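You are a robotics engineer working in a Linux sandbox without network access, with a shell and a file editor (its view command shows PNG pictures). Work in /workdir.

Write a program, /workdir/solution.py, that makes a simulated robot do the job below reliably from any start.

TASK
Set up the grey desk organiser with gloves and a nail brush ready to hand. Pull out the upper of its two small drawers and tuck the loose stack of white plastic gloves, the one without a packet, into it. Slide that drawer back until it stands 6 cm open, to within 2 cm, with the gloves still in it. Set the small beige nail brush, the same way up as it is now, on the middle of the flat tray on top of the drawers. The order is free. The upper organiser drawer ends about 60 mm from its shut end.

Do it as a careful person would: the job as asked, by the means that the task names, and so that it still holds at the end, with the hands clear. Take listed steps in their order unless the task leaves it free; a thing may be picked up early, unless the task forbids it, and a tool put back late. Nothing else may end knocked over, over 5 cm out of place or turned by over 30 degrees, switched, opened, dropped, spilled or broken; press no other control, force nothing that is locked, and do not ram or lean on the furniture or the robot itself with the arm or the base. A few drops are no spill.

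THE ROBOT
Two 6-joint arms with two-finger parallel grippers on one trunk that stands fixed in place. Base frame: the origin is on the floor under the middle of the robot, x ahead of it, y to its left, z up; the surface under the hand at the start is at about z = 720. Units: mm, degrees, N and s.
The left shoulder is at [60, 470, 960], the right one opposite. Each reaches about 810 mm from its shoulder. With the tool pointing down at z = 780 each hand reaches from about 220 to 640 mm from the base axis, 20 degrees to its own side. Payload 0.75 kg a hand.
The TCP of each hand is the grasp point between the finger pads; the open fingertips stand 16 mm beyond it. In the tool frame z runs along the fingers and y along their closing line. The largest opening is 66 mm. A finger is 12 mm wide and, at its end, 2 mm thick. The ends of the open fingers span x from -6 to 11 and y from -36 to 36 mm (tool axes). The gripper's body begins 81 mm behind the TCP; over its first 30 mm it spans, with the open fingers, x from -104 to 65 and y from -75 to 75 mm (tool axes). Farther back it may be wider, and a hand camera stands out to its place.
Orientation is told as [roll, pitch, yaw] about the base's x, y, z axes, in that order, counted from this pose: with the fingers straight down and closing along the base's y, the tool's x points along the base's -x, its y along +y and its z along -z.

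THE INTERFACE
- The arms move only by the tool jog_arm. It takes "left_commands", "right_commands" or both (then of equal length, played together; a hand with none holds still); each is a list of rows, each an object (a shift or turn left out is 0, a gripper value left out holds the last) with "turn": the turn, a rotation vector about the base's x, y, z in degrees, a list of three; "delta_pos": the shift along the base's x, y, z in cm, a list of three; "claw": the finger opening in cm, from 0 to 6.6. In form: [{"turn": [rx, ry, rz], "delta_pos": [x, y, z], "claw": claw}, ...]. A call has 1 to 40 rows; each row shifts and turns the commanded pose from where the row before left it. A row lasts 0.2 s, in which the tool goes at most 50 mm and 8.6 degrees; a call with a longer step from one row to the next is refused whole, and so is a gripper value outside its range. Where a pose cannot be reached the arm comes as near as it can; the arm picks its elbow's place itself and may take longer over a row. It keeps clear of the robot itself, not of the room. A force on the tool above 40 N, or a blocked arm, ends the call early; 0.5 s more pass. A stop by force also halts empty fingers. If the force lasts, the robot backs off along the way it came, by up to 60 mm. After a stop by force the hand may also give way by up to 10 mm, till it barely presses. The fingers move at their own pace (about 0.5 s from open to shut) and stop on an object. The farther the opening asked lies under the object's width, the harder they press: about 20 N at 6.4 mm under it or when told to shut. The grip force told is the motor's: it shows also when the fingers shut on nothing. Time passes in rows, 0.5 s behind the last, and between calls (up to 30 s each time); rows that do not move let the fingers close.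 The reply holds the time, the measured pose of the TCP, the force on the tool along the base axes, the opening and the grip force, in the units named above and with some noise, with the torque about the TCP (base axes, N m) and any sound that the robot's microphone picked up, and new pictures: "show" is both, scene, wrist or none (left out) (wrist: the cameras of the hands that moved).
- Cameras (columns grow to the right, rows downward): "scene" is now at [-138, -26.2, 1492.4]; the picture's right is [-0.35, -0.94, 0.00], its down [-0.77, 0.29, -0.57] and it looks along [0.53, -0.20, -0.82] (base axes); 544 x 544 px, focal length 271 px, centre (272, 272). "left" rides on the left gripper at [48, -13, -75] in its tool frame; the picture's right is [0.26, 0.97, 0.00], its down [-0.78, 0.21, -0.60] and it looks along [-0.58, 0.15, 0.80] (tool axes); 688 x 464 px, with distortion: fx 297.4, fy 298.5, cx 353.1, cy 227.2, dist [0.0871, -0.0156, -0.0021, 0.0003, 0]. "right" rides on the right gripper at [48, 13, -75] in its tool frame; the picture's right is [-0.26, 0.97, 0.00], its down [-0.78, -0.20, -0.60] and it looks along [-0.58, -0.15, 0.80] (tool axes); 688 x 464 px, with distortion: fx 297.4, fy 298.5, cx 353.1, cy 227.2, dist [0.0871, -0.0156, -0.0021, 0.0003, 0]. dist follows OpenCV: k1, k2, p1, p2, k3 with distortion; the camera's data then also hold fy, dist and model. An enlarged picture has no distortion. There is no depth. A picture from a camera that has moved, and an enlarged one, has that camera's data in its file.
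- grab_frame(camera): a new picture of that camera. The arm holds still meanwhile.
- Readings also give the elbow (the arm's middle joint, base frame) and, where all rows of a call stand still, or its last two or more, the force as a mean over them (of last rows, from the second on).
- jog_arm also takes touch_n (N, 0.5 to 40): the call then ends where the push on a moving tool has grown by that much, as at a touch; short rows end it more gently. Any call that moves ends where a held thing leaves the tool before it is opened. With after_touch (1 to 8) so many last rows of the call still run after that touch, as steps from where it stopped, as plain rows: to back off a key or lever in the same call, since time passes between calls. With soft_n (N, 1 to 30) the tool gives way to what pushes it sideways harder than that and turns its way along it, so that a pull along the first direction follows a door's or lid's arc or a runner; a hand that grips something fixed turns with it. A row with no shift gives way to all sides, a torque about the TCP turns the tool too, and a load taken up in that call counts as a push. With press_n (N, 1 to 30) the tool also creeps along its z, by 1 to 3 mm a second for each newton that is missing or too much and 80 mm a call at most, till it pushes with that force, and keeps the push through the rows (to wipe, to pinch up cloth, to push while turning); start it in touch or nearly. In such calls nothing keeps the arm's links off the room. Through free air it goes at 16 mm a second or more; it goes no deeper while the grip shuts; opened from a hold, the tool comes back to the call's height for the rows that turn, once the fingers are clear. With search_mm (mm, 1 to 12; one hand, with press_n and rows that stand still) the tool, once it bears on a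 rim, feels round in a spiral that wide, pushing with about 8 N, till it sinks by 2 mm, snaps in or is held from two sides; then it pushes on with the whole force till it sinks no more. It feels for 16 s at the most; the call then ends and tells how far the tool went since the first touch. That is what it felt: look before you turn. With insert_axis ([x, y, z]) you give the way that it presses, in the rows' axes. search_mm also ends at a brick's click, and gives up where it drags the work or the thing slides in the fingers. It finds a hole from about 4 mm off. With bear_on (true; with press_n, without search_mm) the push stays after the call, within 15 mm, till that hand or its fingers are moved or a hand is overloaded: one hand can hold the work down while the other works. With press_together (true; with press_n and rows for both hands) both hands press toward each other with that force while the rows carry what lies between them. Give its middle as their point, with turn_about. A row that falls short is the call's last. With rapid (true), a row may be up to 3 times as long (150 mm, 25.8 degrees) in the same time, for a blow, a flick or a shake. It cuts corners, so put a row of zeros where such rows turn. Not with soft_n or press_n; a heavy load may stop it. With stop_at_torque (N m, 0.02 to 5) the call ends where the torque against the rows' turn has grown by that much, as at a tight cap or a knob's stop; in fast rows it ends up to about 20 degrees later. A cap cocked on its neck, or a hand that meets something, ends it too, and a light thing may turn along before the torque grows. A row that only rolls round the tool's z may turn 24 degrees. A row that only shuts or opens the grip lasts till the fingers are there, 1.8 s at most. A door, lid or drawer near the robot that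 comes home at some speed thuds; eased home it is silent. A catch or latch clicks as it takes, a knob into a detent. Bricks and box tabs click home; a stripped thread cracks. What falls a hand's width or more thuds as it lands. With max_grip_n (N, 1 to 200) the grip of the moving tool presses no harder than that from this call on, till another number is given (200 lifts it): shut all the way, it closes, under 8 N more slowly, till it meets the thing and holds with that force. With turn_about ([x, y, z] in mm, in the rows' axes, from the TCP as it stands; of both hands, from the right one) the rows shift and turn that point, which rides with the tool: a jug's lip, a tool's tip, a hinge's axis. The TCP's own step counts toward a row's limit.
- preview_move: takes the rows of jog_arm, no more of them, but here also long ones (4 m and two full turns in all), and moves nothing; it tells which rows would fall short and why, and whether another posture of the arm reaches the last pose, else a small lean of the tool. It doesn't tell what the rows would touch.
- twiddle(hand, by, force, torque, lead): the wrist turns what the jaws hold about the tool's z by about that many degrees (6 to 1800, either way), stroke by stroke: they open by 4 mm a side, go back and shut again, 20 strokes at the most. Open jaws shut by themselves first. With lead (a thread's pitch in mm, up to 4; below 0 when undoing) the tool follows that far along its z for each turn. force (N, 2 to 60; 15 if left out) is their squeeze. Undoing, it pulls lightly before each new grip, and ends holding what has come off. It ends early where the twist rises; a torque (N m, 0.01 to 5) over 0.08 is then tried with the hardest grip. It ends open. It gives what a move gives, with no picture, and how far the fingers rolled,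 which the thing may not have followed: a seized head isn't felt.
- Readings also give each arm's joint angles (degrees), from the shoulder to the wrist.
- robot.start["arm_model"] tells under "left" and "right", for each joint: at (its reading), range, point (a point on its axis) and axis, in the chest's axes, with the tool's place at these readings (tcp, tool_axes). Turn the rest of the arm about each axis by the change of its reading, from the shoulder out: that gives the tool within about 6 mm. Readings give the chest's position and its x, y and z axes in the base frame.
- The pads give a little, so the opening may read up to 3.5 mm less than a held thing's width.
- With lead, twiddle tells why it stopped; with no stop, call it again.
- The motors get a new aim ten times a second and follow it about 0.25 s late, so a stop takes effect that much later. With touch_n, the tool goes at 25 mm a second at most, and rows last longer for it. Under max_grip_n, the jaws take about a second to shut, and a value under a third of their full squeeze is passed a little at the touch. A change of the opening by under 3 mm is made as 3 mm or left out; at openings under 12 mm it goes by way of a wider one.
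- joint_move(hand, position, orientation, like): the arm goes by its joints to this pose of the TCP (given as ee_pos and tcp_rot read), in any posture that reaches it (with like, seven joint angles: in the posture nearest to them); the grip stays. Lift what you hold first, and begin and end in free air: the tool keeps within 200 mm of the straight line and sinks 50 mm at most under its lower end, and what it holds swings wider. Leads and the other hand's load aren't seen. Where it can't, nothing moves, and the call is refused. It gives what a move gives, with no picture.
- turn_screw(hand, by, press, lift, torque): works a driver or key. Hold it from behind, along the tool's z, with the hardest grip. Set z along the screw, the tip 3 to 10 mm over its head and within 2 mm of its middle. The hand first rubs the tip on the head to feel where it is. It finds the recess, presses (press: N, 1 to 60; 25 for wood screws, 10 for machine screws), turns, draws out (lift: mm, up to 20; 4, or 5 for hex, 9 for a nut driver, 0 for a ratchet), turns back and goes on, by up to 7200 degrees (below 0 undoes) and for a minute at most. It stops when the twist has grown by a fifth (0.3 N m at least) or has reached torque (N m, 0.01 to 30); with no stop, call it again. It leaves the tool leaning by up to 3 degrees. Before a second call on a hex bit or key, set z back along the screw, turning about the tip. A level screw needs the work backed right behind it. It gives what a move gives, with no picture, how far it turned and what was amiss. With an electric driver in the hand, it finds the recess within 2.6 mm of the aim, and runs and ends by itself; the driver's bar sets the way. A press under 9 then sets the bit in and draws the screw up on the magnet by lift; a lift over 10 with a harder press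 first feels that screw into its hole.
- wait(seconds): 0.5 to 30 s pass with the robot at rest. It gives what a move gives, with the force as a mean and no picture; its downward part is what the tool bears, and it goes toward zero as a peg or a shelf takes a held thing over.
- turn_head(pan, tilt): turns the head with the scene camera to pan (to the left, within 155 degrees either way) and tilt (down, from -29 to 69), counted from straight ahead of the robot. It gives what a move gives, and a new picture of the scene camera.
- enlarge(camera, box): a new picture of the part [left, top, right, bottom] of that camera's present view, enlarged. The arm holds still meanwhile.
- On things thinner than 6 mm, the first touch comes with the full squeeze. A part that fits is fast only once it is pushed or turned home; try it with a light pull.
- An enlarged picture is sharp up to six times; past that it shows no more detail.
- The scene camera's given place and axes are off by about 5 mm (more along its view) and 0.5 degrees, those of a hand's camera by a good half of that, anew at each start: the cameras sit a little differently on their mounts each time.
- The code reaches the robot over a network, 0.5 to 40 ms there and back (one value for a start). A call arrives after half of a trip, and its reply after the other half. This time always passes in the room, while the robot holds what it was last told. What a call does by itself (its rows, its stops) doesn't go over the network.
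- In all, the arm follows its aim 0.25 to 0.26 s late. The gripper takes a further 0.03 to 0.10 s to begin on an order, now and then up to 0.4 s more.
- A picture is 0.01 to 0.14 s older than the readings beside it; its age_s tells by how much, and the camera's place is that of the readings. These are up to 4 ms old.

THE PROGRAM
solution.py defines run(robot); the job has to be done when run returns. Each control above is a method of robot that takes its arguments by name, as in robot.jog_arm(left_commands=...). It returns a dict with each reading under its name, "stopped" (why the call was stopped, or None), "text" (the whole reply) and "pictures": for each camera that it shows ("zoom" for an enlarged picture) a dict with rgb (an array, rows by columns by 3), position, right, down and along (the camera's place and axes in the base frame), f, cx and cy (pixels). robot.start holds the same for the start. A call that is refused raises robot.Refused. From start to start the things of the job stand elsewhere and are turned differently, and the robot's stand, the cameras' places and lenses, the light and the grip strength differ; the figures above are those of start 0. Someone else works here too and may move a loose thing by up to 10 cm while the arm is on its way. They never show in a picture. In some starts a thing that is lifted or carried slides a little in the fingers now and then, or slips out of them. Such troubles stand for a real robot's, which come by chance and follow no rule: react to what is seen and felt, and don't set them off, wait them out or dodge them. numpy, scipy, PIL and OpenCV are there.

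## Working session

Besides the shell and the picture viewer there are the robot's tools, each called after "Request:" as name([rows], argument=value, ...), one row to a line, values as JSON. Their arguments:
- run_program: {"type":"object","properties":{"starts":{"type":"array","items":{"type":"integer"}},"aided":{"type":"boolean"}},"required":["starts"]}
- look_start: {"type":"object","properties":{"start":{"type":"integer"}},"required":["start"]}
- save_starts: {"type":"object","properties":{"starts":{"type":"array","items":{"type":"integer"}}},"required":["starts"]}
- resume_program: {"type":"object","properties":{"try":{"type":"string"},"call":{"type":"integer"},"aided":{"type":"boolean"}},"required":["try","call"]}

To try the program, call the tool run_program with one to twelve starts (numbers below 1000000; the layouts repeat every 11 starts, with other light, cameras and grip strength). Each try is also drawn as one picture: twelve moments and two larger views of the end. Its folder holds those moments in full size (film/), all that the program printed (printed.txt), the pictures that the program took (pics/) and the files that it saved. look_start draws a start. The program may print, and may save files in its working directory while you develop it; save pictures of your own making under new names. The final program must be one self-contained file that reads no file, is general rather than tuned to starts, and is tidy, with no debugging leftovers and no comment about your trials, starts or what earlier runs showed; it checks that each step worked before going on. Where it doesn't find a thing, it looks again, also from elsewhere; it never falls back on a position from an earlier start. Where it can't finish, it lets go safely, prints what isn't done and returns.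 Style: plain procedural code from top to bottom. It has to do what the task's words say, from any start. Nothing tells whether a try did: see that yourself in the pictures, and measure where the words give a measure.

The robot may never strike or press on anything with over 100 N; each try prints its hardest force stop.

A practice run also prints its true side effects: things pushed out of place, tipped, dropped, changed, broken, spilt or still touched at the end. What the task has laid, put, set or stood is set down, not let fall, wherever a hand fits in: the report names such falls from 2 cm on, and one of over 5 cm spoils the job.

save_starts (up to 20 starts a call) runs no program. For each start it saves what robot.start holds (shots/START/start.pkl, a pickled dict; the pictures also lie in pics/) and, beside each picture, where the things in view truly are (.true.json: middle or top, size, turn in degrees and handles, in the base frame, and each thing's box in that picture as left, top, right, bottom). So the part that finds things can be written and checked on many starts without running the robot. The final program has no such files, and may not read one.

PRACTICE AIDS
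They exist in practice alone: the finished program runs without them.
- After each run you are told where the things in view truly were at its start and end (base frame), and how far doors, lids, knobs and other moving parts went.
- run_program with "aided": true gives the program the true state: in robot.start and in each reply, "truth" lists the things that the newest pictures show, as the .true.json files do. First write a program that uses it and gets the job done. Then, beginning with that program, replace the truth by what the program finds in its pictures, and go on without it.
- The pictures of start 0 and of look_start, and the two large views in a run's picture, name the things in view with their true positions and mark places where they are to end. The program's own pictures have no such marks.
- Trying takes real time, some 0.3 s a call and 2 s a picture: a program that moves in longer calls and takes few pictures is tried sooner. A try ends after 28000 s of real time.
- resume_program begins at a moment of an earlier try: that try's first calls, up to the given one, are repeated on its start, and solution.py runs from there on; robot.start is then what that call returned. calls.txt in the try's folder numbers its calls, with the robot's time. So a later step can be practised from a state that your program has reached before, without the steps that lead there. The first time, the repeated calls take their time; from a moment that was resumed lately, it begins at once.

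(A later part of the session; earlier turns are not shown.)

Request:
run_program(starts=[0], aided=true)

```text
start 0: the program ran to its end; ended at 21 s after 15 calls; force stops 2, the hardest at 40 N; side effects: none; picture: runs/004_start0/film.png
truly, at the start (base frame, mm): upper organiser drawer middle [545.0, -163.0, 789.0], slid to 0.0 (shut 0.0, open 145.0); loose stack of plastic gloves middle [279.0, -293.0, 723.0], its own corners [[222.0, -226.0, 722.0], [219.0, -359.0, 723.0], [359.0, -349.0, 723.0], [339.0, -218.0, 722.0]], 100% lying open; upper drawer top [546.0, -163.0, 778.0], turned -90.0 degrees; nail brush middle [415.0, 83.0, 737.0], turned 172.0 degrees; top tray of the organiser top [550.0, -163.0, 826.0], turned -90.0 degrees; desk organiser middle [550.0, -251.0, 776.0], turned -90.0 degrees; lower organiser drawer middle [545.0, -163.0, 739.0], slid to 0.0 (shut 0.0, open 145.0); glue stick middle [650.0, -572.0, 768.0], turned -70.0 degrees; pen middle [538.0, -615.0, 725.0], turned -84.0 degrees
truly, at the end (base frame, mm): upper organiser drawer middle [545.0, -163.0, 789.0], slid to 0.0 (shut 0.0, open 145.0); loose stack of plastic gloves middle [279.0, -293.0, 723.0], its own corners [[222.0, -226.0, 722.0], [219.0, -359.0, 723.0], [359.0, -349.0, 723.0], [339.0, -218.0, 722.0]], 100% lying open; nail brush middle [415.0, 83.0, 737.0], turned 172.0 degrees; top tray of the organiser top [550.0, -163.0, 826.0], turned -90.0 degrees; desk organiser middle [550.0, -251.0, 776.0], turned -90.0 degrees; lower organiser drawer middle [545.0, -163.0, 739.0], slid to 0.0 (shut 0.0, open 145.0); packet of large gloves middle [461.0, 392.0, 723.0], its own corners [[348.0, 299.0, 721.0], [463.0, 305.0, 720.0],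 [463.0, 480.0, 720.0], [349.0, 484.0, 726.0]], 75% lying open; pen middle [538.0, -615.0, 725.0], turned -84.0 degrees; pen middle [568.0, -610.0, 725.0], turned -94.0 degrees
truly, parts that move: upper organiser drawer slides from 0 (shut) to 145 (open) mm: 0 at the start, 0 to 0 on the way, 0 at the end; lower organiser drawer slides from 0 (shut) to 145 (open) mm: 0 at the start, 0 to 0 on the way, 0 at the end
al [440, 0, 800] [0, 0, -80]
15.9 right [444.3, 3.0, 843.1] [3.2, 1.6, -78.7] [-24.0, -30.1, 4.2] [51.2, 65.5, 0.0, 22.2, -0.8, 88.8, 129.8] stopped in row 6 (right hand): the force on the tool passed its limit at 40 N (the readings are from after the stop); the commanded pose is now the measured one
goal [400, -60, 900] [0, 0, 0]
16.5 right [444.6, 3.7, 848.6] [3.4, 1.7, -78.6] [-15.6, -18.7, -1.3] [51.2, 65.4, 0.0, 21.4, -0.8, 89.5, 129.8] stopped in row 1 (right hand): the force on the tool passed its limit at 40 N (the readings are from after the stop); the commanded pose is now the measured one
goal [279, -293, 900] [0, -20, 0]
19.9 right [280.8, -290.1, 905.2] [0.0, -17.7, -0.1] [7.7, 11.7, -1.4] [48.4, -12.4, 0.0, 136.9, -18.7, 45.0, 60.4] None
goal [279, -293, 800] [0, 0, 0]
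21.3 right [274.7, -297.9, 809.0] [0.7, -0.7, 0.2] [-8.9, -5.0, 4.4] [38.6, 6.9, 0.0, 137.0, 0.2, 35.2, 38.3] None
[{'name': 'upper organiser drawer', 'centre': [545.0, -163.0, 789.0], 'handles': [[454.0, -163.0, 820.0]], 'moves': 'slides', 'axis': [-1.0, 0.0, 0.0], 'now': 0.0, 'shut_open': [0.0, 145.0]}, {'name': 'loose stack of plastic gloves', 'centre': [279.0, -293.0, 723.0], 'corners': [[359.0, -349.0, 723.0], [339.0, -218.0, 722.0], [222.0, -226.0, 722.0], [219.0, -359.0, 723.0]], 'top_z': 726.0, 'own_corners': [[222.0, -226.0, 722.0], [219.0, -359.0, 723.0], [359.0, -349.0, 723.0], [339.0, -218.0, 722.0]], 'lies_open': 1.0}, {'name': 'nail brush', 'centre': [415.0, 83.0, 737.0], 'size': [95.0, 36.0, 34.0], 'yaw': 172.0, 'tilt': 0, 'foot_top_z': [720.0, 754.0]}, {'name': 'desk organiser', 'centre': [550.0, -251.0, 776.0], 'size': [286.0, 184.0, 113.0], 'yaw': -90.0, 'tilt': 0, 'foot_top_z': [720.0, 833.0]}, {'name': 'lower organiser drawer', 'centre': [545.0, -163.0, 739.0], 'handles': [[454.0, -163.0, 769.0]], 'moves': 'slides', 'axis': [-1.0, 0.0, 0.0], 'now': 0.0, 'shut_open': [0.0, 145.0]}, {'name': 'packet of large gloves', 'centre': [461.0, 392.0, 723.0], 'corners': [[531.0, 306.0, 722.0], [531.0, 477.0, 722.0], [349.0, 484.0, 726.0], [348.0, 299.0, 721.0]], 'top_z': 729.0, 'own_corners': [[348.0, 299.0, 721.0], [463.0, 305.0, 720.0], [463.0, 480.0, 720.0], [349.0, 484.0, 726.0]], 'lies_open': 0.75}, {'name': 'pen', 'centre': [538.0, -615.0, 725.0], 'size': [142.0, 12.0, 10.0], 'yaw': -84.0, 'tilt': 0, 'foot_top_z': [720.0, 730.0]}, {'name': 'pen', 'centre': [568.0, -610.0, 725.0], 'size': [142.0, 12.0, 10.0], 'yaw': -94.0, 'tilt': 0, 'foot_top_z': [720.0, 730.0]}]
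```

```bash
cd /workdir/runs/004_start0; ls . pics film; cut -c1-400 printed.txt | head -70; cat calls.txt | cut -c1-200
```

```text
.:
calls.txt
film
film.png
pics
printed.txt
solution.py

film:
00_0s.png
01_0s.png
02_7s.png
03_7s.png
04_8s.png
05_8s.png
06_14s.png
07_14s.png
08_20s.png
09_20s.png
10_21s.png
11_21s.png

pics:
000_left.json
000_left.png
000_right.json
000_right.png
000_scene.json
000_scene.png
004_zoom.json
004_zoom.png
005_zoom.json
005_zoom.png
006_right.json
006_right.png
008_right.json
008_right.png
008_scene.json
008_scene.png
009_right.json
009_right.png
010_right.json
010_right.png
012_right.json
012_right.png
014_right.json
014_right.png
016_right.json
016_right.png
018_right.json
018_right.png
/workdir/runs/004_start0 True ['Refused', 'start']
[{'name': 'upper organiser drawer', 'centre': [545.0, -163.0, 789.0], 'handles': [[454.0, -163.0, 820.0]], 'moves': 'slides', 'axis': [-1.0, 0.0, 0.0], 'now': 0.0, 'shut_open': [0.0, 145.0]}, {'name': 'loose stack of plastic gloves', 'centre': [279.0, -293.0, 723.0], 'corners': [[359.0, -349.0, 723.0], [339.0, -218.0, 722.0], [222.0, -226.0, 722.0], [219.0, -359.0, 723.0]], 'top_z': 726.0, 'own_co
goal [300, 300, 1000] [0, 0, 0]
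2.8 left [301.1, 298.6, 1004.9] [-0.1, 0.7, -0.1] [10.7, -9.2, 5.3] [35.1, -10.5, 0.0, 112.3, 0.5, 78.7, 34.9] None
time: 2.8
left_ee_pos: [301.1, 298.6, 1004.9]
left_tcp_rot: [-0.1, 0.7, -0.1]
left_wrist_force: [10.7, -9.2, 5.3]
left_torque: [0.33, 0.27, -0.01]
left_gripper_width: 66.0
left_gripper_force: 0.0
left_joint angles: [35.1, -10.5, 0.0, 112.3, 0.5, 78.7, 34.9]
left_elbow: [62.9, 468.0, 1265.9]
right_ee_pos: [404.2, -361.2, 1073.9]
right_tcp_rot: [-0.2, 0.5, 0.2]
right_wrist_force: [1.1, -0.2, 1.3]
right_torque: [0.05, 0.21, 0.03]
right_gripper_width: 66.0
right_gripper_force: 0.1
right_joint angles: [17.6, 0.7, 0.0, 86.5, -0.1, 93.3, 17.4]
right_elbow: [120.1, -451.1, 1259.0]
left joints allow a turn about the tool's z of: [210.0, -140.0]
chest position: [-0.0, 0.0, 960.0]
chest axes: [[1.0, 0.0, 0.0], [0.0, 1.0, 0.0], [0.0, 0.0, 1.0]]
head pan, tilt: [-20.8, 55.3]
dict_keys(['stopped', 'text', 'time', 'left_ee_pos', 'left_tcp_rot', 'left_wrist_force', 'left_torque', 'left_gripper_width', 'left_gripper_force', 'left_joint angles', 'left_elbow', 'right_ee_pos', 'right_tcp_rot', 'right_wrist_force', 'right_torque', 'right_gripper_width', 'right_gripper_force', 'right_joint angles', 'right_elbow', "left joints allow a turn about the tool's z of", 'chest positio
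3.7 left [300.9, 299.7, 1005.0] [-0.2, 0.7, 0.0] [9.8, -9.1, 3.3] [34.9, -10.7, 0.0, 112.4, 0.5, 78.7, 34.7] None
4.6 left [300.8, 299.8, 1004.9] [-0.2, 0.7, 0.0] [10.6, -8.5, 3.2] [34.9, -10.7, 0.0, 112.5, 0.6, 78.7, 34.7] None
{'position': array([-137.9,  -26.2, 1492.4]), 'right': array([-0.3544, -0.9351,  0.    ]), 'down': array([-0.7688,  0.2913, -0.5692]), 'along': array([ 0.5323, -0.2017, -0.8222]), 'f': 1339.7, 'cx': 306.6, 'cy': 479.7, 'age_s': 0.041} (544, 544, 3)
goal [370, -163, 900] [0, 0, 0]
7.0 right [366.5, -169.1, 901.2] [-0.6, 0.0, -0.2] [-11.4, -10.8, 0.1] [44.7, 19.6, 0.0, 94.4, -0.4, 66.5, 45.0] None
goal [380, -163, 810] [0, 0, 0]
8.4 right [381.0, -156.7, 813.7] [0.4, -0.8, 0.1] [2.8, 3.2, 5.5] [44.4, 30.3, 0.0, 95.6, -0.3, 53.3, 44.5] None
goal [410, -163, 780] [0, 0, 0]
9.3 right [406.6, -167.6, 776.2] [-0.1, 0.6, 0.2] [-11.6, -9.4, 4.8] [40.9, 37.0, 0.0, 91.8, 0.5, 51.8, 40.4] None
goal [410, -163, 780] [0, 0, 0]
10.1 right [412.8, -163.8, 779.7] [0.1, -0.1, -0.3] [-13.2, -12.0, 3.0] [41.0, 37.3, 0.0, 90.3, 0.1, 52.2, 41.2] None
goal [400, -163, 900] [0, 0, 0]
11.6 right [398.0, -162.8, 880.9] [-1.5, 1.6, 0.1] [-0.7, -1.0, -7.9] [42.3, 27.0, 0.0, 86.5, 0.0, 68.7, 42.1] None
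goal [400, -60, 830] [0, 0, -45]
13.8 right [402.2, -57.7, 845.3] [1.1, -2.2, -44.8] [-14.7, -18.3, 0.1] [51.1, 42.9, 0.0, 65.5, -2.4, 70.8, 96.6] None
goal [440, 0, 800] [0, 0, -80]
15.9 right [444.3, 3.0, 843.1] [3.2, 1.6, -78.7] [-24.0, -30.1, 4.2] [51.2, 65.5, 0.0, 22.2, -0.8, 88.8, 129.8] stopped in row 6 (right hand): the force on the tool passed its limit at 40 N (the readings are from after the stop); the commanded pose is now the measured one
goal [400, -60, 900] [0, 0, 0]
16.5 right [444.6, 3.7, 848.6] [3.4, 1.7, -78.6] [-15.6, -18.7, -1.3] [51.2, 65.4, 0.0, 21.4, -0.8, 89.5, 129.8] stopped in row 1 (right hand): the force on the tool passed its limit at 40 N (the readings are from after the stop); the commanded pose is now the measured one
goal [279, -293, 900] [0, -20, 0]
19.9 right [280.8, -290.1, 905.2] [0.0, -17.7, -0.1] [7.7, 11.7, -1.4] [48.4, -12.4, 0.0, 136.9, -18.7, 45.0, 60.4] None
goal [279, -293, 800] [0, 0, 0]
21.3 right [274.7, -297.9, 809.0] [0.7, -0.7, 0.2] [-8.9, -5.0, 4.4] [38.6, 6.9, 0.0, 137.0, 0.2, 35.2, 38.3] None
[{'name': 'upper organiser drawer', 'centre': [545.0, -163.0, 789.0], 'handles': [[454.0, -163.0, 820.0]], 'moves': 'slides', 'axis': [-1.0, 0.0, 0.0], 'now': 0.0, 'shut_open': [0.0, 145.0]}, {'name': 'loose stack of plastic gloves', 'centre': [279.0, -293.0, 723.0], 'corners': [[359.0, -349.0, 723.0], [339.0, -218.0, 722.0], [222.0, -226.0, 722.0], [219.0, -359.0, 723.0]], 'top_z': 726.0, 'own_co
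1 2.8 s jog_arm
2 3.7 s jog_arm
3 4.6 s jog_arm
4 4.7 s enlarge
5 4.7 s enlarge
6 7.0 s jog_arm
7 8.4 s jog_arm
8 9.3 s jog_arm
9 10.1 s jog_arm
10 11.6 s jog_arm
11 13.8 s jog_arm
12 15.9 s jog_arm
13 16.5 s jog_arm
14 19.9 s jog_arm
15 21.3 s jog_arm
```

View /workdir/runs/004_start0/film.png

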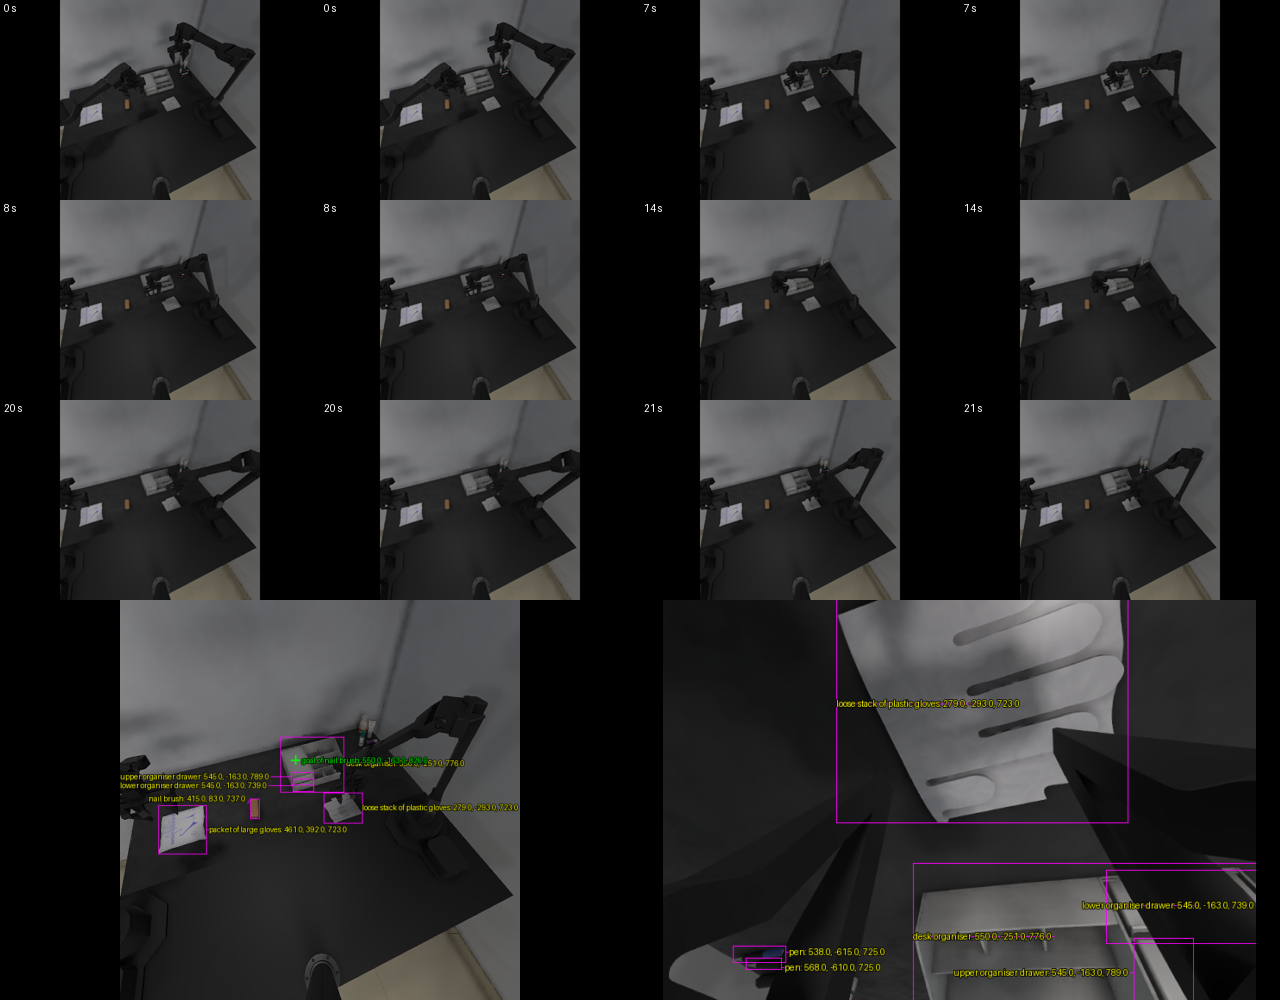

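```bash
cd /workdir; cat > dev/mont.py <<'E'
import sys,cv2,numpy as np
# usage: mont.py out cols gamma scale files...
out=sys.argv[1];cols=int(sys.argv[2]);g=float(sys.argv[3]);sc=float(sys.argv[4]);fs=sys.argv[5:]
ims=[]
for f in fs:
    im=cv2.imread(f); im=(255*(im/255.)**g).astype(np.uint8)
    im=cv2.resize(im,None,fx=sc,fy=sc,interpolation=cv2.INTER_AREA if sc<1 else cv2.INTER_CUBIC)
    p=f.split('/'); cv2.putText(im,(p[-3]+' ' if len(p)>2 else '')+p[-1][:-4],(3,14),0,0.45,(0,255,255),1); ims.append(im)
H=max(i.shape[0] for i in ims);W=max(i.shape[1] for i in ims)
rows=(len(ims)+cols-1)//cols
M=np.zeros((rows*H,cols*W,3),np.uint8)
for k,i in enumerate(ims): M[k//cols*H:k//cols*H+i.shape[0],k%cols*W:k%cols*W+i.shape[1]]=i
cv2.imwrite(out,M)
E
cd runs/004_start0/pics; python3 /workdir/dev/mont.py /tmp/m.png 2 0.7 1 004_zoom.png 006_right.png 008_right.png 009_right.png 010_right.png 012_right.png
```

```text
(no output)
```

View /tmp/m.png

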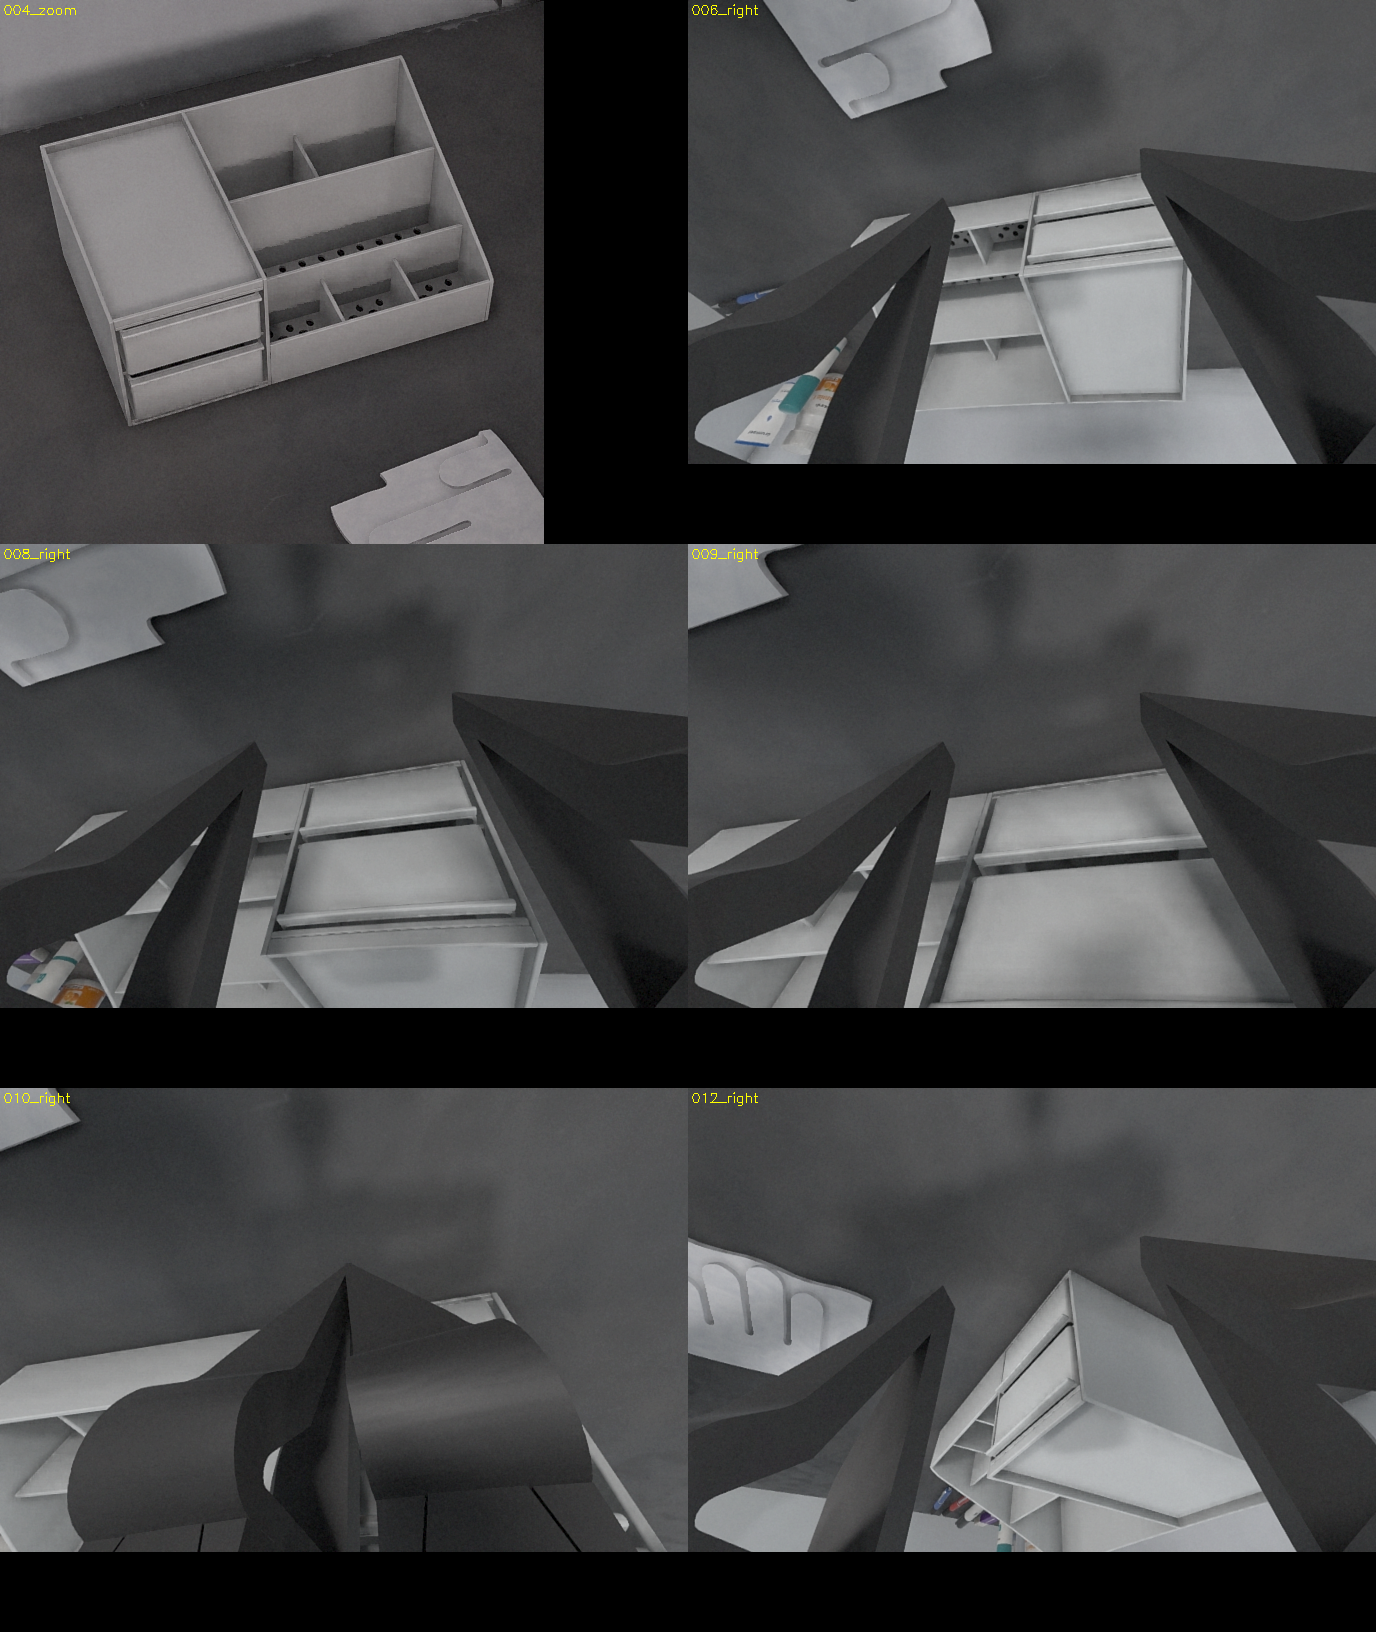

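```bash
cd /workdir; cat > dev/lib0.py <<'E'
import numpy as np, pickle
from scipy.spatial.transform import Rotation as Rot
R0=np.diag([-1.,1,-1])
def Rof(rpy): return Rot.from_euler('xyz',rpy,degrees=True).as_matrix()@R0
def rpyof(R): return Rot.from_matrix(R@R0).as_euler('xyz',degrees=True)
def rz(a): return Rot.from_euler('z',a,degrees=True).as_matrix()
def ry(a): return Rot.from_euler('y',a,degrees=True).as_matrix()
def rx(a): return Rot.from_euler('x',a,degrees=True).as_matrix()
def tool(head,lean,roll=0): return rz(head)@ry(-lean)@R0@rz(roll)
class B:
    def __init__(s,robot):
        s.robot=robot; s.r=robot.start; s.log=[]
        s.cmd={h:s.pose(h) for h in('left','right')}
    def pose(s,h): return np.array(s.r[h+'_ee_pos']),Rof(s.r[h+'_tcp_rot'])
    def show(s,h,tag=''):
        r=s.r; p,R=s.pose(h); c,Rc=s.cmd[h]
        print(tag,r['time'],h,p,'err',np.round(p-c,1),np.round(Rot.from_matrix(R@Rc.T).as_rotvec(degrees=True),1),'F',r[h+'_wrist_force'],'w',r[h+'_gripper_width'],'q',r[h+'_joint angles'],r['stopped'] or '', r.get('sound',''))
    def go(s,h,p,R=None,claw=None,step=30,tag='',hold=0,**kw):
        p0,Ra=s.cmd[h]
        if R is None: R=Ra
        rv=Rot.from_matrix(R@Ra.T).as_rotvec(degrees=True); d=np.array(p,float)-p0
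        n=int(min(40-hold,max(1,np.ceil(np.linalg.norm(d)/step),np.ceil(np.linalg.norm(rv)/6))))
        row={'delta_pos':list(d/n/10),'turn':list(rv/n)}
        if claw is not None: row['claw']=claw
        s.r=s.robot.jog_arm(**{h+'_commands':[row]*n+[{}]*hold},**kw)
        s.cmd[h]=(np.array(p,float),R)
        s.show(h,tag)
        if s.r['stopped']: s.cmd[h]=s.pose(h)
        s.keep(s.r)
        return s.r
    def keep(s,r):
        s.log.append(r)
    def zoom(s,cam,box):
        r=s.robot.enlarge(camera=cam,box=[int(b) for b in box]); s.keep(r); return r['pictures']['zoom']
    def grab(s,cam):
        r=s.robot.grab_frame(camera=cam); s.keep(r); return r['pictures'][cam]
    def save(s): pickle.dump(s.log,open('log.pkl','wb'))
def proj(pic,P):
    P=np.atleast_2d(P)-pic['position']; z=P@pic['along']
    return np.c_[pic['cx']+pic['f']*(P@pic['right'])/z,pic['cy']+pic['f']*(P@pic['down'])/z]
E
cat > solution.py <<'E'
import sys; sys.path.insert(0,'/workdir/dev')
from lib0 import *
def run(robot):
    b=B(robot)
    b.go('right',[330,-420,1050])
    # side view of the lips with the left hand
    b.go('left',[380,60,920],tool(-70,30))
    r=b.go('left',[440,-20,830],tool(-90,45),show='wrist')
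    for P in ([454,-117,820],[454,-117,769]):
        u=proj(r['pictures']['left'],P)[0]; print(u)
        b.zoom('left',[u[0]-70,u[1]-70,u[0]+70,u[1]+70])
    r=b.go('left',[445,-50,815],tool(-90,60),show='wrist')
    for P in ([454,-117,820],[454,-117,769]):
        u=proj(r['pictures']['left'],P)[0]; print(u)
        b.zoom('left',[u[0]-70,u[1]-70,u[0]+70,u[1]+70])
    b.go('left',[380,60,920],tool(-70,30))
    b.go('left',[330,350,1000],tool(0,0))
    b.go('right',[370,-200,900],tool(20,30))
    r=b.go('right',[405,-163,815],tool(0,55),show='wrist')
    for P in ([454,-163,820],[454,-163,769],[454,-209,820],[454,-117,820]):
        u=proj(r['pictures']['right'],P)[0]; print(u)
        b.zoom('right',[u[0]-70,u[1]-70,u[0]+70,u[1]+70])
    b.go('right',[420,-163,900],tool(0,20))
    r=b.go('right',[480,-163,865],tool(0,-5),show='wrist')
    for P in ([454,-163,820],):
        u=proj(r['pictures']['right'],P)[0]; print(u)
        b.zoom('right',[u[0]-70,u[1]-70,u[0]+70,u[1]+70])
    b.save()
E
```

```text
(no output)
```

Request:
run_program(starts=[0], aided=true)

```text
start 0: the program ran to its end; ended at 20 s after 19 calls; force stops 0; side effects: none; picture: runs/005_start0/film.png
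truly, at the start (base frame, mm): upper organiser drawer middle [545.0, -163.0, 789.0], slid to 0.0 (shut 0.0, open 145.0); loose stack of plastic gloves middle [279.0, -293.0, 723.0], its own corners [[222.0, -226.0, 722.0], [219.0, -359.0, 723.0], [359.0, -349.0, 723.0], [339.0, -218.0, 722.0]], 100% lying open; upper drawer top [546.0, -163.0, 778.0], turned -90.0 degrees; nail brush middle [415.0, 83.0, 737.0], turned 172.0 degrees; top tray of the organiser top [550.0, -163.0, 826.0], turned -90.0 degrees; desk organiser middle [550.0, -251.0, 776.0], turned -90.0 degrees; lower organiser drawer middle [545.0, -163.0, 739.0], slid to 0.0 (shut 0.0, open 145.0); glue stick middle [650.0, -572.0, 768.0], turned -70.0 degrees; pen middle [538.0, -615.0, 725.0], turned -84.0 degrees
truly, at the end (base frame, mm): upper organiser drawer middle [545.0, -163.0, 789.0], slid to 0.0 (shut 0.0, open 145.0); loose stack of plastic gloves middle [279.0, -293.0, 723.0], its own corners [[222.0, -226.0, 722.0], [219.0, -359.0, 723.0], [359.0, -349.0, 723.0], [339.0, -218.0, 722.0]], 100% lying open; nail brush middle [415.0, 83.0, 737.0], turned 172.0 degrees; top tray of the organiser top [550.0, -163.0, 826.0], turned -90.0 degrees; lower organiser drawer middle [545.0, -163.0, 739.0], slid to 0.0 (shut 0.0, open 145.0); desk organiser middle [550.0, -251.0, 776.0], turned -90.0 degrees; packet of large gloves middle [461.0, 392.0, 723.0], its own corners [[348.0, 299.0, 721.0], [463.0, 305.0, 720.0], [463.0, 480.0, 720.0], [349.0, 484.0, 726.0]], 75% lying open
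truly, parts that move: upper organiser drawer slides from 0 (shut) to 145 (open) mm: 0 at the start, 0 to 0 on the way, 0 at the end; lower organiser drawer slides from 0 (shut) to 145 (open) mm: 0 at the start, 0 to 0 on the way, 0 at the end
 1.4 right [ 332.3 -415.9 1049.7] err [ 2.3  4.1 -0.3] [-0.1  0.6  0. ] F [11.9, 3.9, 6.0] w 66.0 q [11.2, -14.6, 0.0, 107.7, 0.0, 88.1, 11.1]  
 4.5 left [378.2  60.8 912. ] err [-1.8  0.8 -8. ] [ 0.8  2.4 -0.6] F [12.6, -13.4, -1.4] w 66.0 q [47.4, 20.8, 0.0, 95.2, 19.5, 39.9, -35.1]  
 6.1 left [434.2 -15.7 833.8] err [-5.8  4.3  3.8] [ 0.6  1.5 -1.1] F [-14.7, 11.3, 2.1] w 66.0 q [42.3, 45.4, 0.0, 75.0, 54.0, 41.7, -84.4]  
[360.1653534  228.01338522]
[375.19415174 155.98419204]
 7.3 left [439.9 -46.4 817. ] err [-5.1  3.6  2. ] [ 0.7  1.2 -1.4] F [-14.8, 12.4, 6.4] w 66.0 q [41.7, 52.6, 0.0, 73.3, 82.2, 41.9, -109.8]  
[362.13938958 214.57387771]
[385.58540453 121.32815167]
 9.3 left [380.7  63.2 908.7] err [  0.7   3.2 -11.3] [ 0.6  2.4 -0.5] F [13.0, -12.0, -4.1] w 66.0 q [46.9, 21.1, 0.0, 95.7, 20.4, 39.2, -36.3]  
 12.5 left [ 331.4  346.8 1004.7] err [ 1.4 -3.2  4.7] [-0.9  0.6 -0.3] F [10.0, -4.7, -1.1] w 66.0 q [23.7, -10.3, 0.0, 112.0, 1.1, 78.5, 23.1]  
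 14.8 right [ 369.4 -203.1  906.6] err [-0.6 -3.1  6.6] [ 0.5 -0.2 -0.2] F [0.6, 0.5, 6.8] w 66.0 q [47.2, 2.8, 0.0, 123.5, -28.0, 29.0, 49.2]  
 16.6 right [ 401.3 -167.6  816.3] err [-3.7 -4.6  1.3] [-0.6 -0.   0.3] F [-4.7, -10.2, 7.1] w 66.0 q [59.6, 29.8, 0.0, 120.1, -95.6, 45.2, 141.7]  
[379.53674282 219.23343815]
[358.11104922 113.0869047 ]
[288.38605962 237.68512323]
[479.92255579 198.91228046]
 18.5 right [ 415.1 -166.1  883.6] err [ -4.9  -3.1 -16.4] [-1.7  0.4  0.4] F [-2.2, -1.0, -7.1] w 66.0 q [47.0, 20.7, 0.0, 98.9, -20.1, 49.7, 57.9]  
 20.0 right [ 474.9 -164.3  862.7] err [-5.1 -1.3 -2.3] [-0.2 -0.8  0. ] F [-18.0, -12.2, -0.7] w 66.0 q [35.5, 40.6, 0.0, 66.3, 2.4, 76.6, 34.8]  
[345.16055897 110.66798929]
```

```bash
cd /workdir/runs/005_start0/pics; ls; python3 /workdir/dev/mont.py /tmp/m.png 3 0.8 0.8 $(ls *.png | grep -v ^000)
```

```text
000_left.json
000_left.png
000_right.json
000_right.png
000_scene.json
000_scene.png
003_left.json
003_left.png
005_zoom.json
005_zoom.png
006_zoom.json
006_zoom.png
007_left.json
007_left.png
008_zoom.json
008_zoom.png
009_zoom.json
009_zoom.png
014_right.json
014_right.png
015_zoom.json
015_zoom.png
016_zoom.json
016_zoom.png
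017_zoom.json
017_zoom.png
018_zoom.json
018_zoom.png
021_right.json
021_right.png
022_zoom.json
022_zoom.png
```

View /tmp/m.png

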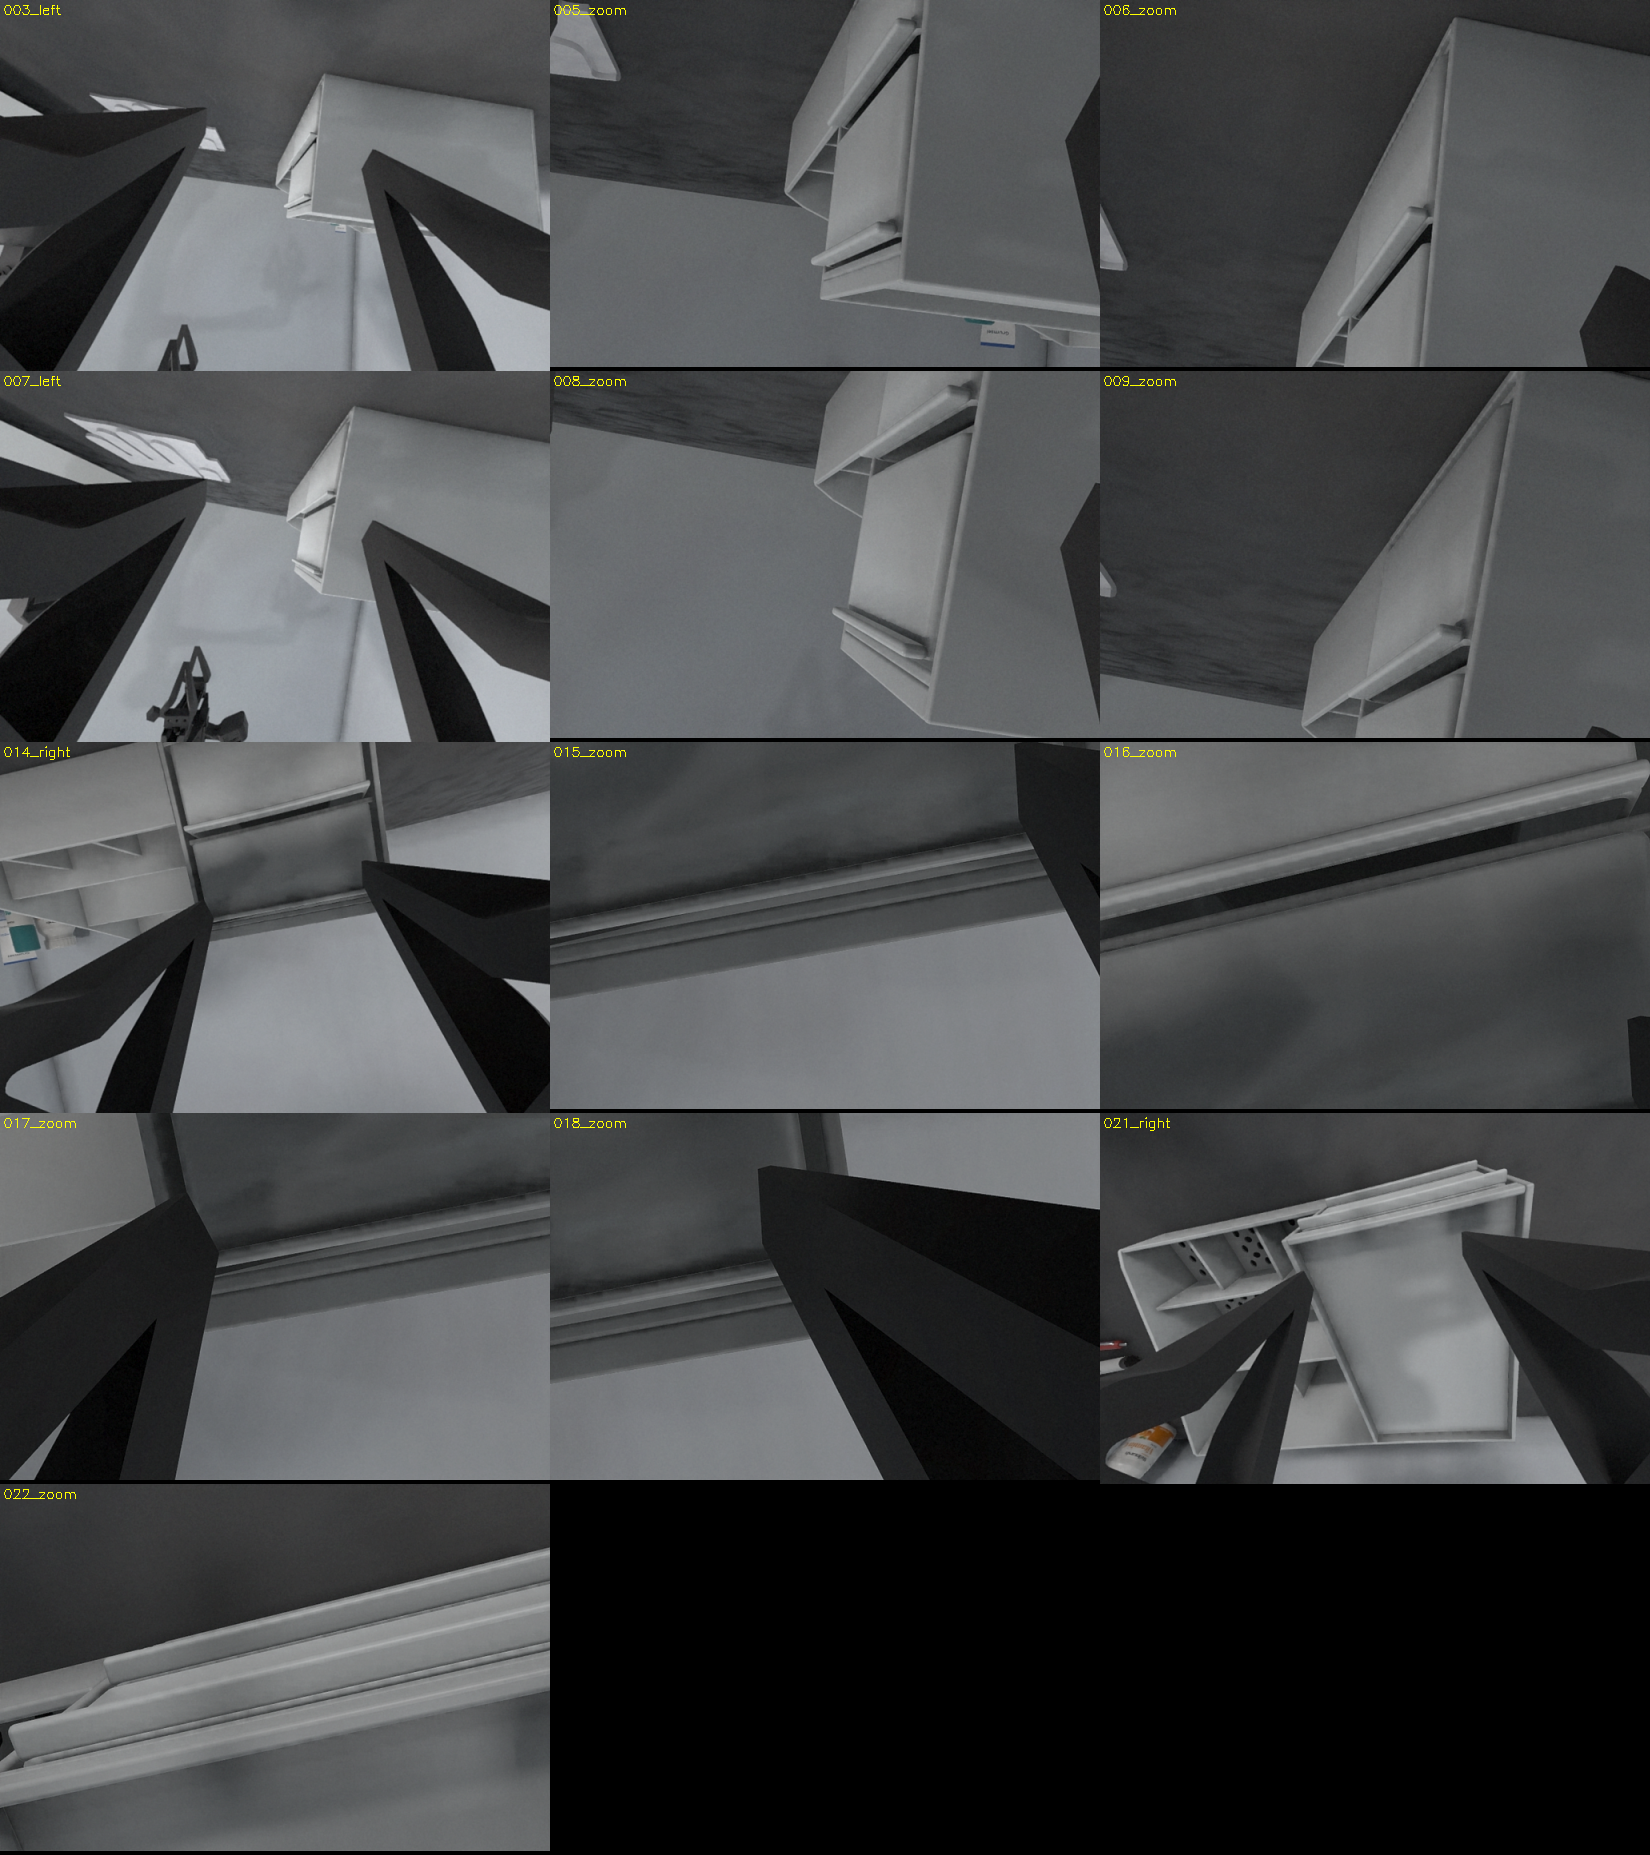

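```bash
cd /workdir; cat >> dev/lib0.py <<'E'
SH={'left':np.array([60,470,960.]),'right':np.array([60,-470,960.])}
SG={'left':-1,'right':1}
TW=np.array([[0,0,1.],[0,1,0],[-1,0,0]])
def fk(h,q):
    s=SG[h]; A=rz(s*q[0]); E=SH[h]+A@ry(q[1])@[60,0,300]
    F=A@ry(q[1]+q[2]-90); W=E+300*F[:,0]
    R=F@rx(s*q[3])@ry(q[4])@TW@rz(s*q[5])
    return W+199.7*R[:,2],R
def ik(h,p,R,near=None):
    s=SG[h]; W=np.array(p)-199.7*R[:,2]-SH[h]
    a=np.degrees(np.arctan2(W[1],W[0])); r=np.hypot(W[0],W[1]); D=np.hypot(r,W[2]); L=np.hypot(60,300)
    c=(D*D-L*L-300**2)/(2*L*300)
    if abs(c)>1: return None
    bend=np.degrees(np.arccos(c)); off=np.degrees(np.arctan2(60,300))
    q3=bend+off
    q2=np.degrees(np.arctan2(r,W[2])-np.arctan2(300*np.sin(np.radians(bend)),L+300*c))-off
    M=(rz(a)@ry(q2+q3-90)).T@R
    z=M[:,2]; sols=[]
    for sg in(1,-1):
        q5=sg*np.degrees(np.arccos(np.clip(z[0],-1,1))); q4=np.degrees(np.arctan2(sg*z[1],-sg*z[2]))
        N=(rx(q4)@ry(q5)@TW).T@M; q6=np.degrees(np.arctan2(N[1,0],N[0,0]))
        sols.append(np.array([s*a,q2,q3,s*q4,q5,s*q6]))
    if near is None: return sols[0]
    return min(sols,key=lambda q:np.abs(q-near).sum())
def qof(r,h): return np.array(r[h+'_joint angles'])[[0,1,3,4,5,6]]
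E
cat > solution.py <<'E'
import sys; sys.path.insert(0,'/workdir/dev')
from lib0 import *
def run(robot):
    b=B(robot)
    rng=np.random.default_rng(0)
    data=[]
    def rec(h):
        qm=qof(b.r,h); qc=ik(h,*b.cmd[h],qm); qp=ik(h,*b.pose(h),qm)
        data.append((h,qc,qm,qp)); print('   qc',qc.round(2),'qp-qc',(qp-qc).round(2),'qp-qm',(qp-qm).round(2))
    b.go('left',[330,420,1050]); rec('left')
    h='right'
    b.go(h,[380,-250,950],tool(30,30)); rec(h)
    q=ik(h,*b.cmd[h],qof(b.r,h))
    for d in [3,0,0,-.25,-.25,-.25,-.25,-.25,-.25,-.5,-.5,-1,-1,0,.5,.5,.5,.5,.5,.5,1]:
        q=q+d*np.array([1,1,-1,1,1,1]); b.go(h,*fk(h,q)); rec(h)
    b.r=robot.wait(seconds=5); rec(h)
    b.go(h,[350,-200,900],tool(40,80,90)); rec(h)
    q=ik(h,*b.cmd[h],qof(b.r,h))
    for d in [3,0,-.5,-.5,-.5,-.5,-.5,-.5,-1,-1,0,.5,.5,.5,.5,.5,.5,1]:
        q=q+d*np.array([1,1,1,1,1,1]); b.go(h,*fk(h,q)); rec(h)
    pickle.dump(data,open('data.pkl','wb'))
E
```

```text
(no output)
```

Request:
run_program(starts=[0])

```text
start 0: the program ran to its end; ended at 44 s after 43 calls; force stops 0; side effects: none; picture: runs/006_start0/film.png
truly, at the start (base frame, mm): upper organiser drawer middle [545.0, -163.0, 789.0], slid to 0.0 (shut 0.0, open 145.0); loose stack of plastic gloves middle [279.0, -293.0, 723.0], its own corners [[222.0, -226.0, 722.0], [219.0, -359.0, 723.0], [359.0, -349.0, 723.0], [339.0, -218.0, 722.0]], 100% lying open; upper drawer top [546.0, -163.0, 778.0], turned -90.0 degrees; nail brush middle [415.0, 83.0, 737.0], turned 172.0 degrees; top tray of the organiser top [550.0, -163.0, 826.0], turned -90.0 degrees; desk organiser middle [550.0, -251.0, 776.0], turned -90.0 degrees; lower organiser drawer middle [545.0, -163.0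, 739.0], slid to 0.0 (shut 0.0, open 145.0); glue stick middle [650.0, -572.0, 768.0], turned -70.0 degrees; pen middle [538.0, -615.0, 725.0], turned -84.0 degrees
truly, at the end (base frame, mm): upper organiser drawer middle [545.0, -163.0, 789.0], slid to 0.0 (shut 0.0, open 145.0); loose stack of plastic gloves middle [279.0, -293.0, 723.0], its own corners [[222.0, -226.0, 722.0], [219.0, -359.0, 723.0], [359.0, -349.0, 723.0], [339.0, -218.0, 722.0]], 100% lying open; nail brush middle [415.0, 83.0, 737.0], turned 172.0 degrees; top tray of the organiser top [550.0, -163.0, 826.0], turned -90.0 degrees; desk organiser middle [550.0, -251.0, 776.0], turned -90.0 degrees; lower organiser drawer middle [545.0, -163.0, 739.0], slid to 0.0 (shut 0.0, open 145.0); packet of large gloves middle [461.0, 392.0, 723.0], its own corners [[348.0, 299.0, 721.0], [463.0, 305.0, 720.0], [463.0, 480.0, 720.0], [349.0, 484.0, 726.0]], 75% lying open
truly, parts that move: upper organiser drawer slides from 0 (shut) to 145 (open) mm: 0 at the start, 0 to 0 on the way, 0 at the end; lower organiser drawer slides from 0 (shut) to 145 (open) mm: 0 at the start, 0 to 0 on the way, 0 at the end
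  -93.15] qp-qc [ -6.14  -7.22  -1.05 348.03 -16.26  -4.94] qp-qm [ 0.02 -0.09  0.09  0.1  -0.03  0.01]
 38.6 right [ 369.5 -203.9  918.2] err [ 5.8 -7.2  1.8] [-12.1  -0.1   6. ] F [-2.7, 0.3, -14.4] w 66.0 q [37.7, 7.7, 0.0, 149.2, 172.0, 51.0, -98.1]  
   qc [  43.86   14.93  150.44 -175.84   67.43  -93.15] qp-qc [ -6.13  -7.27  -1.13 348.04 -16.29  -5.03] qp-qm [ 0.03 -0.04  0.11  0.2   0.14 -0.08]
 39.3 right [ 370.  -203.3  920.5] err [ 9.7 -5.9  8.3] [-11.7  -1.3   6.1] F [7.6, 4.6, -2.4] w 66.0 q [37.7, 7.7, 0.0, 149.2, 172.1, 51.8, -98.1]  
   qc [  44.36   15.43  150.94 -175.34   67.93  -92.65] qp-qc [ -6.65  -7.75  -1.66 347.52 -16.11  -5.49] qp-qm [ 0.01 -0.02  0.08  0.08  0.02 -0.04]
 40.1 right [ 367.7 -204.4  918.9] err [10.8 -6.2 10.8] [-11.5  -1.7   6.1] F [7.1, 3.4, 0.2] w 66.0 q [37.9, 7.7, 0.0, 149.7, 172.4, 52.1, -97.9]  
   qc [  44.86   15.93  151.44 -174.84   68.43  -92.15] qp-qc [ -6.99  -8.2   -1.66 347.27 -16.2   -5.75] qp-qm [-0.03  0.03  0.08  0.03  0.13 -0.  ]
 40.8 right [ 364.1 -204.5  917.7] err [10.7 -5.5 13.7] [-11.   -1.9   6.3] F [5.3, 1.5, 3.6] w 66.0 q [38.2, 7.8, 0.0, 150.3, 172.6, 52.7, -97.3]  
   qc [  45.36   16.43  151.94 -174.34   68.93  -91.65] qp-qc [ -7.09  -8.72  -1.59 347.08 -16.19  -5.71] qp-qm [ 0.07 -0.09  0.05  0.14  0.04 -0.07]
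 41.5 right [ 361.2 -206.2  915.3] err [11.2 -6.2 15.3] [-10.8  -2.    6.4] F [4.2, 2.2, 3.2] w 66.0 q [38.4, 7.8, 0.0, 150.9, 172.8, 53.0, -96.9]  
   qc [  45.86   16.93  152.44 -173.84   69.43  -91.15] qp-qc [ -7.46  -9.19  -1.47 346.75 -16.37  -5.75] qp-qm [-0.01 -0.06  0.08  0.11  0.06  0.  ]
 42.2 right [ 357.8 -206.5  913.2] err [11.2 -5.5 17.1] [-10.8  -2.2   6.6] F [4.3, 0.8, 2.8] w 66.0 q [38.7, 7.8, 0.0, 151.4, 173.1, 53.2, -96.8]  
   qc [  46.36   17.43  152.94 -173.34   69.93  -90.65] qp-qc [ -7.56  -9.66  -1.45 346.61 -16.65  -6.14] qp-qm [ 0.1  -0.03  0.09  0.17  0.08  0.01]
 43.0 right [ 354.9 -208.   908.7] err [11.7 -5.8 16.5] [-11.   -2.3   6.9] F [5.0, 0.5, 8.7] w 66.0 q [38.9, 8.2, 0.0, 151.9, 173.3, 53.6, -96.7]  
   qc [  46.86   17.93  153.44 -172.84   70.43  -90.15] qp-qc [ -7.94  -9.74  -1.42 346.19 -16.81  -6.49] qp-qm [ 0.01 -0.01  0.13  0.05  0.02  0.06]
 43.7 right [ 348.1 -210.8  901.5] err [11.7 -6.1 16.7] [-10.4  -2.1   6.7] F [3.9, 3.0, 8.5] w 66.0 q [39.6, 8.9, 0.0, 153.2, 174.5, 54.7, -95.9]  
   qc [  47.86   18.93  154.44 -171.84   71.43  -89.15] qp-qc [ -8.12 -10.01  -1.13 346.53 -16.59  -6.81] qp-qm [ 0.14  0.02  0.11  0.19  0.14 -0.06]
```

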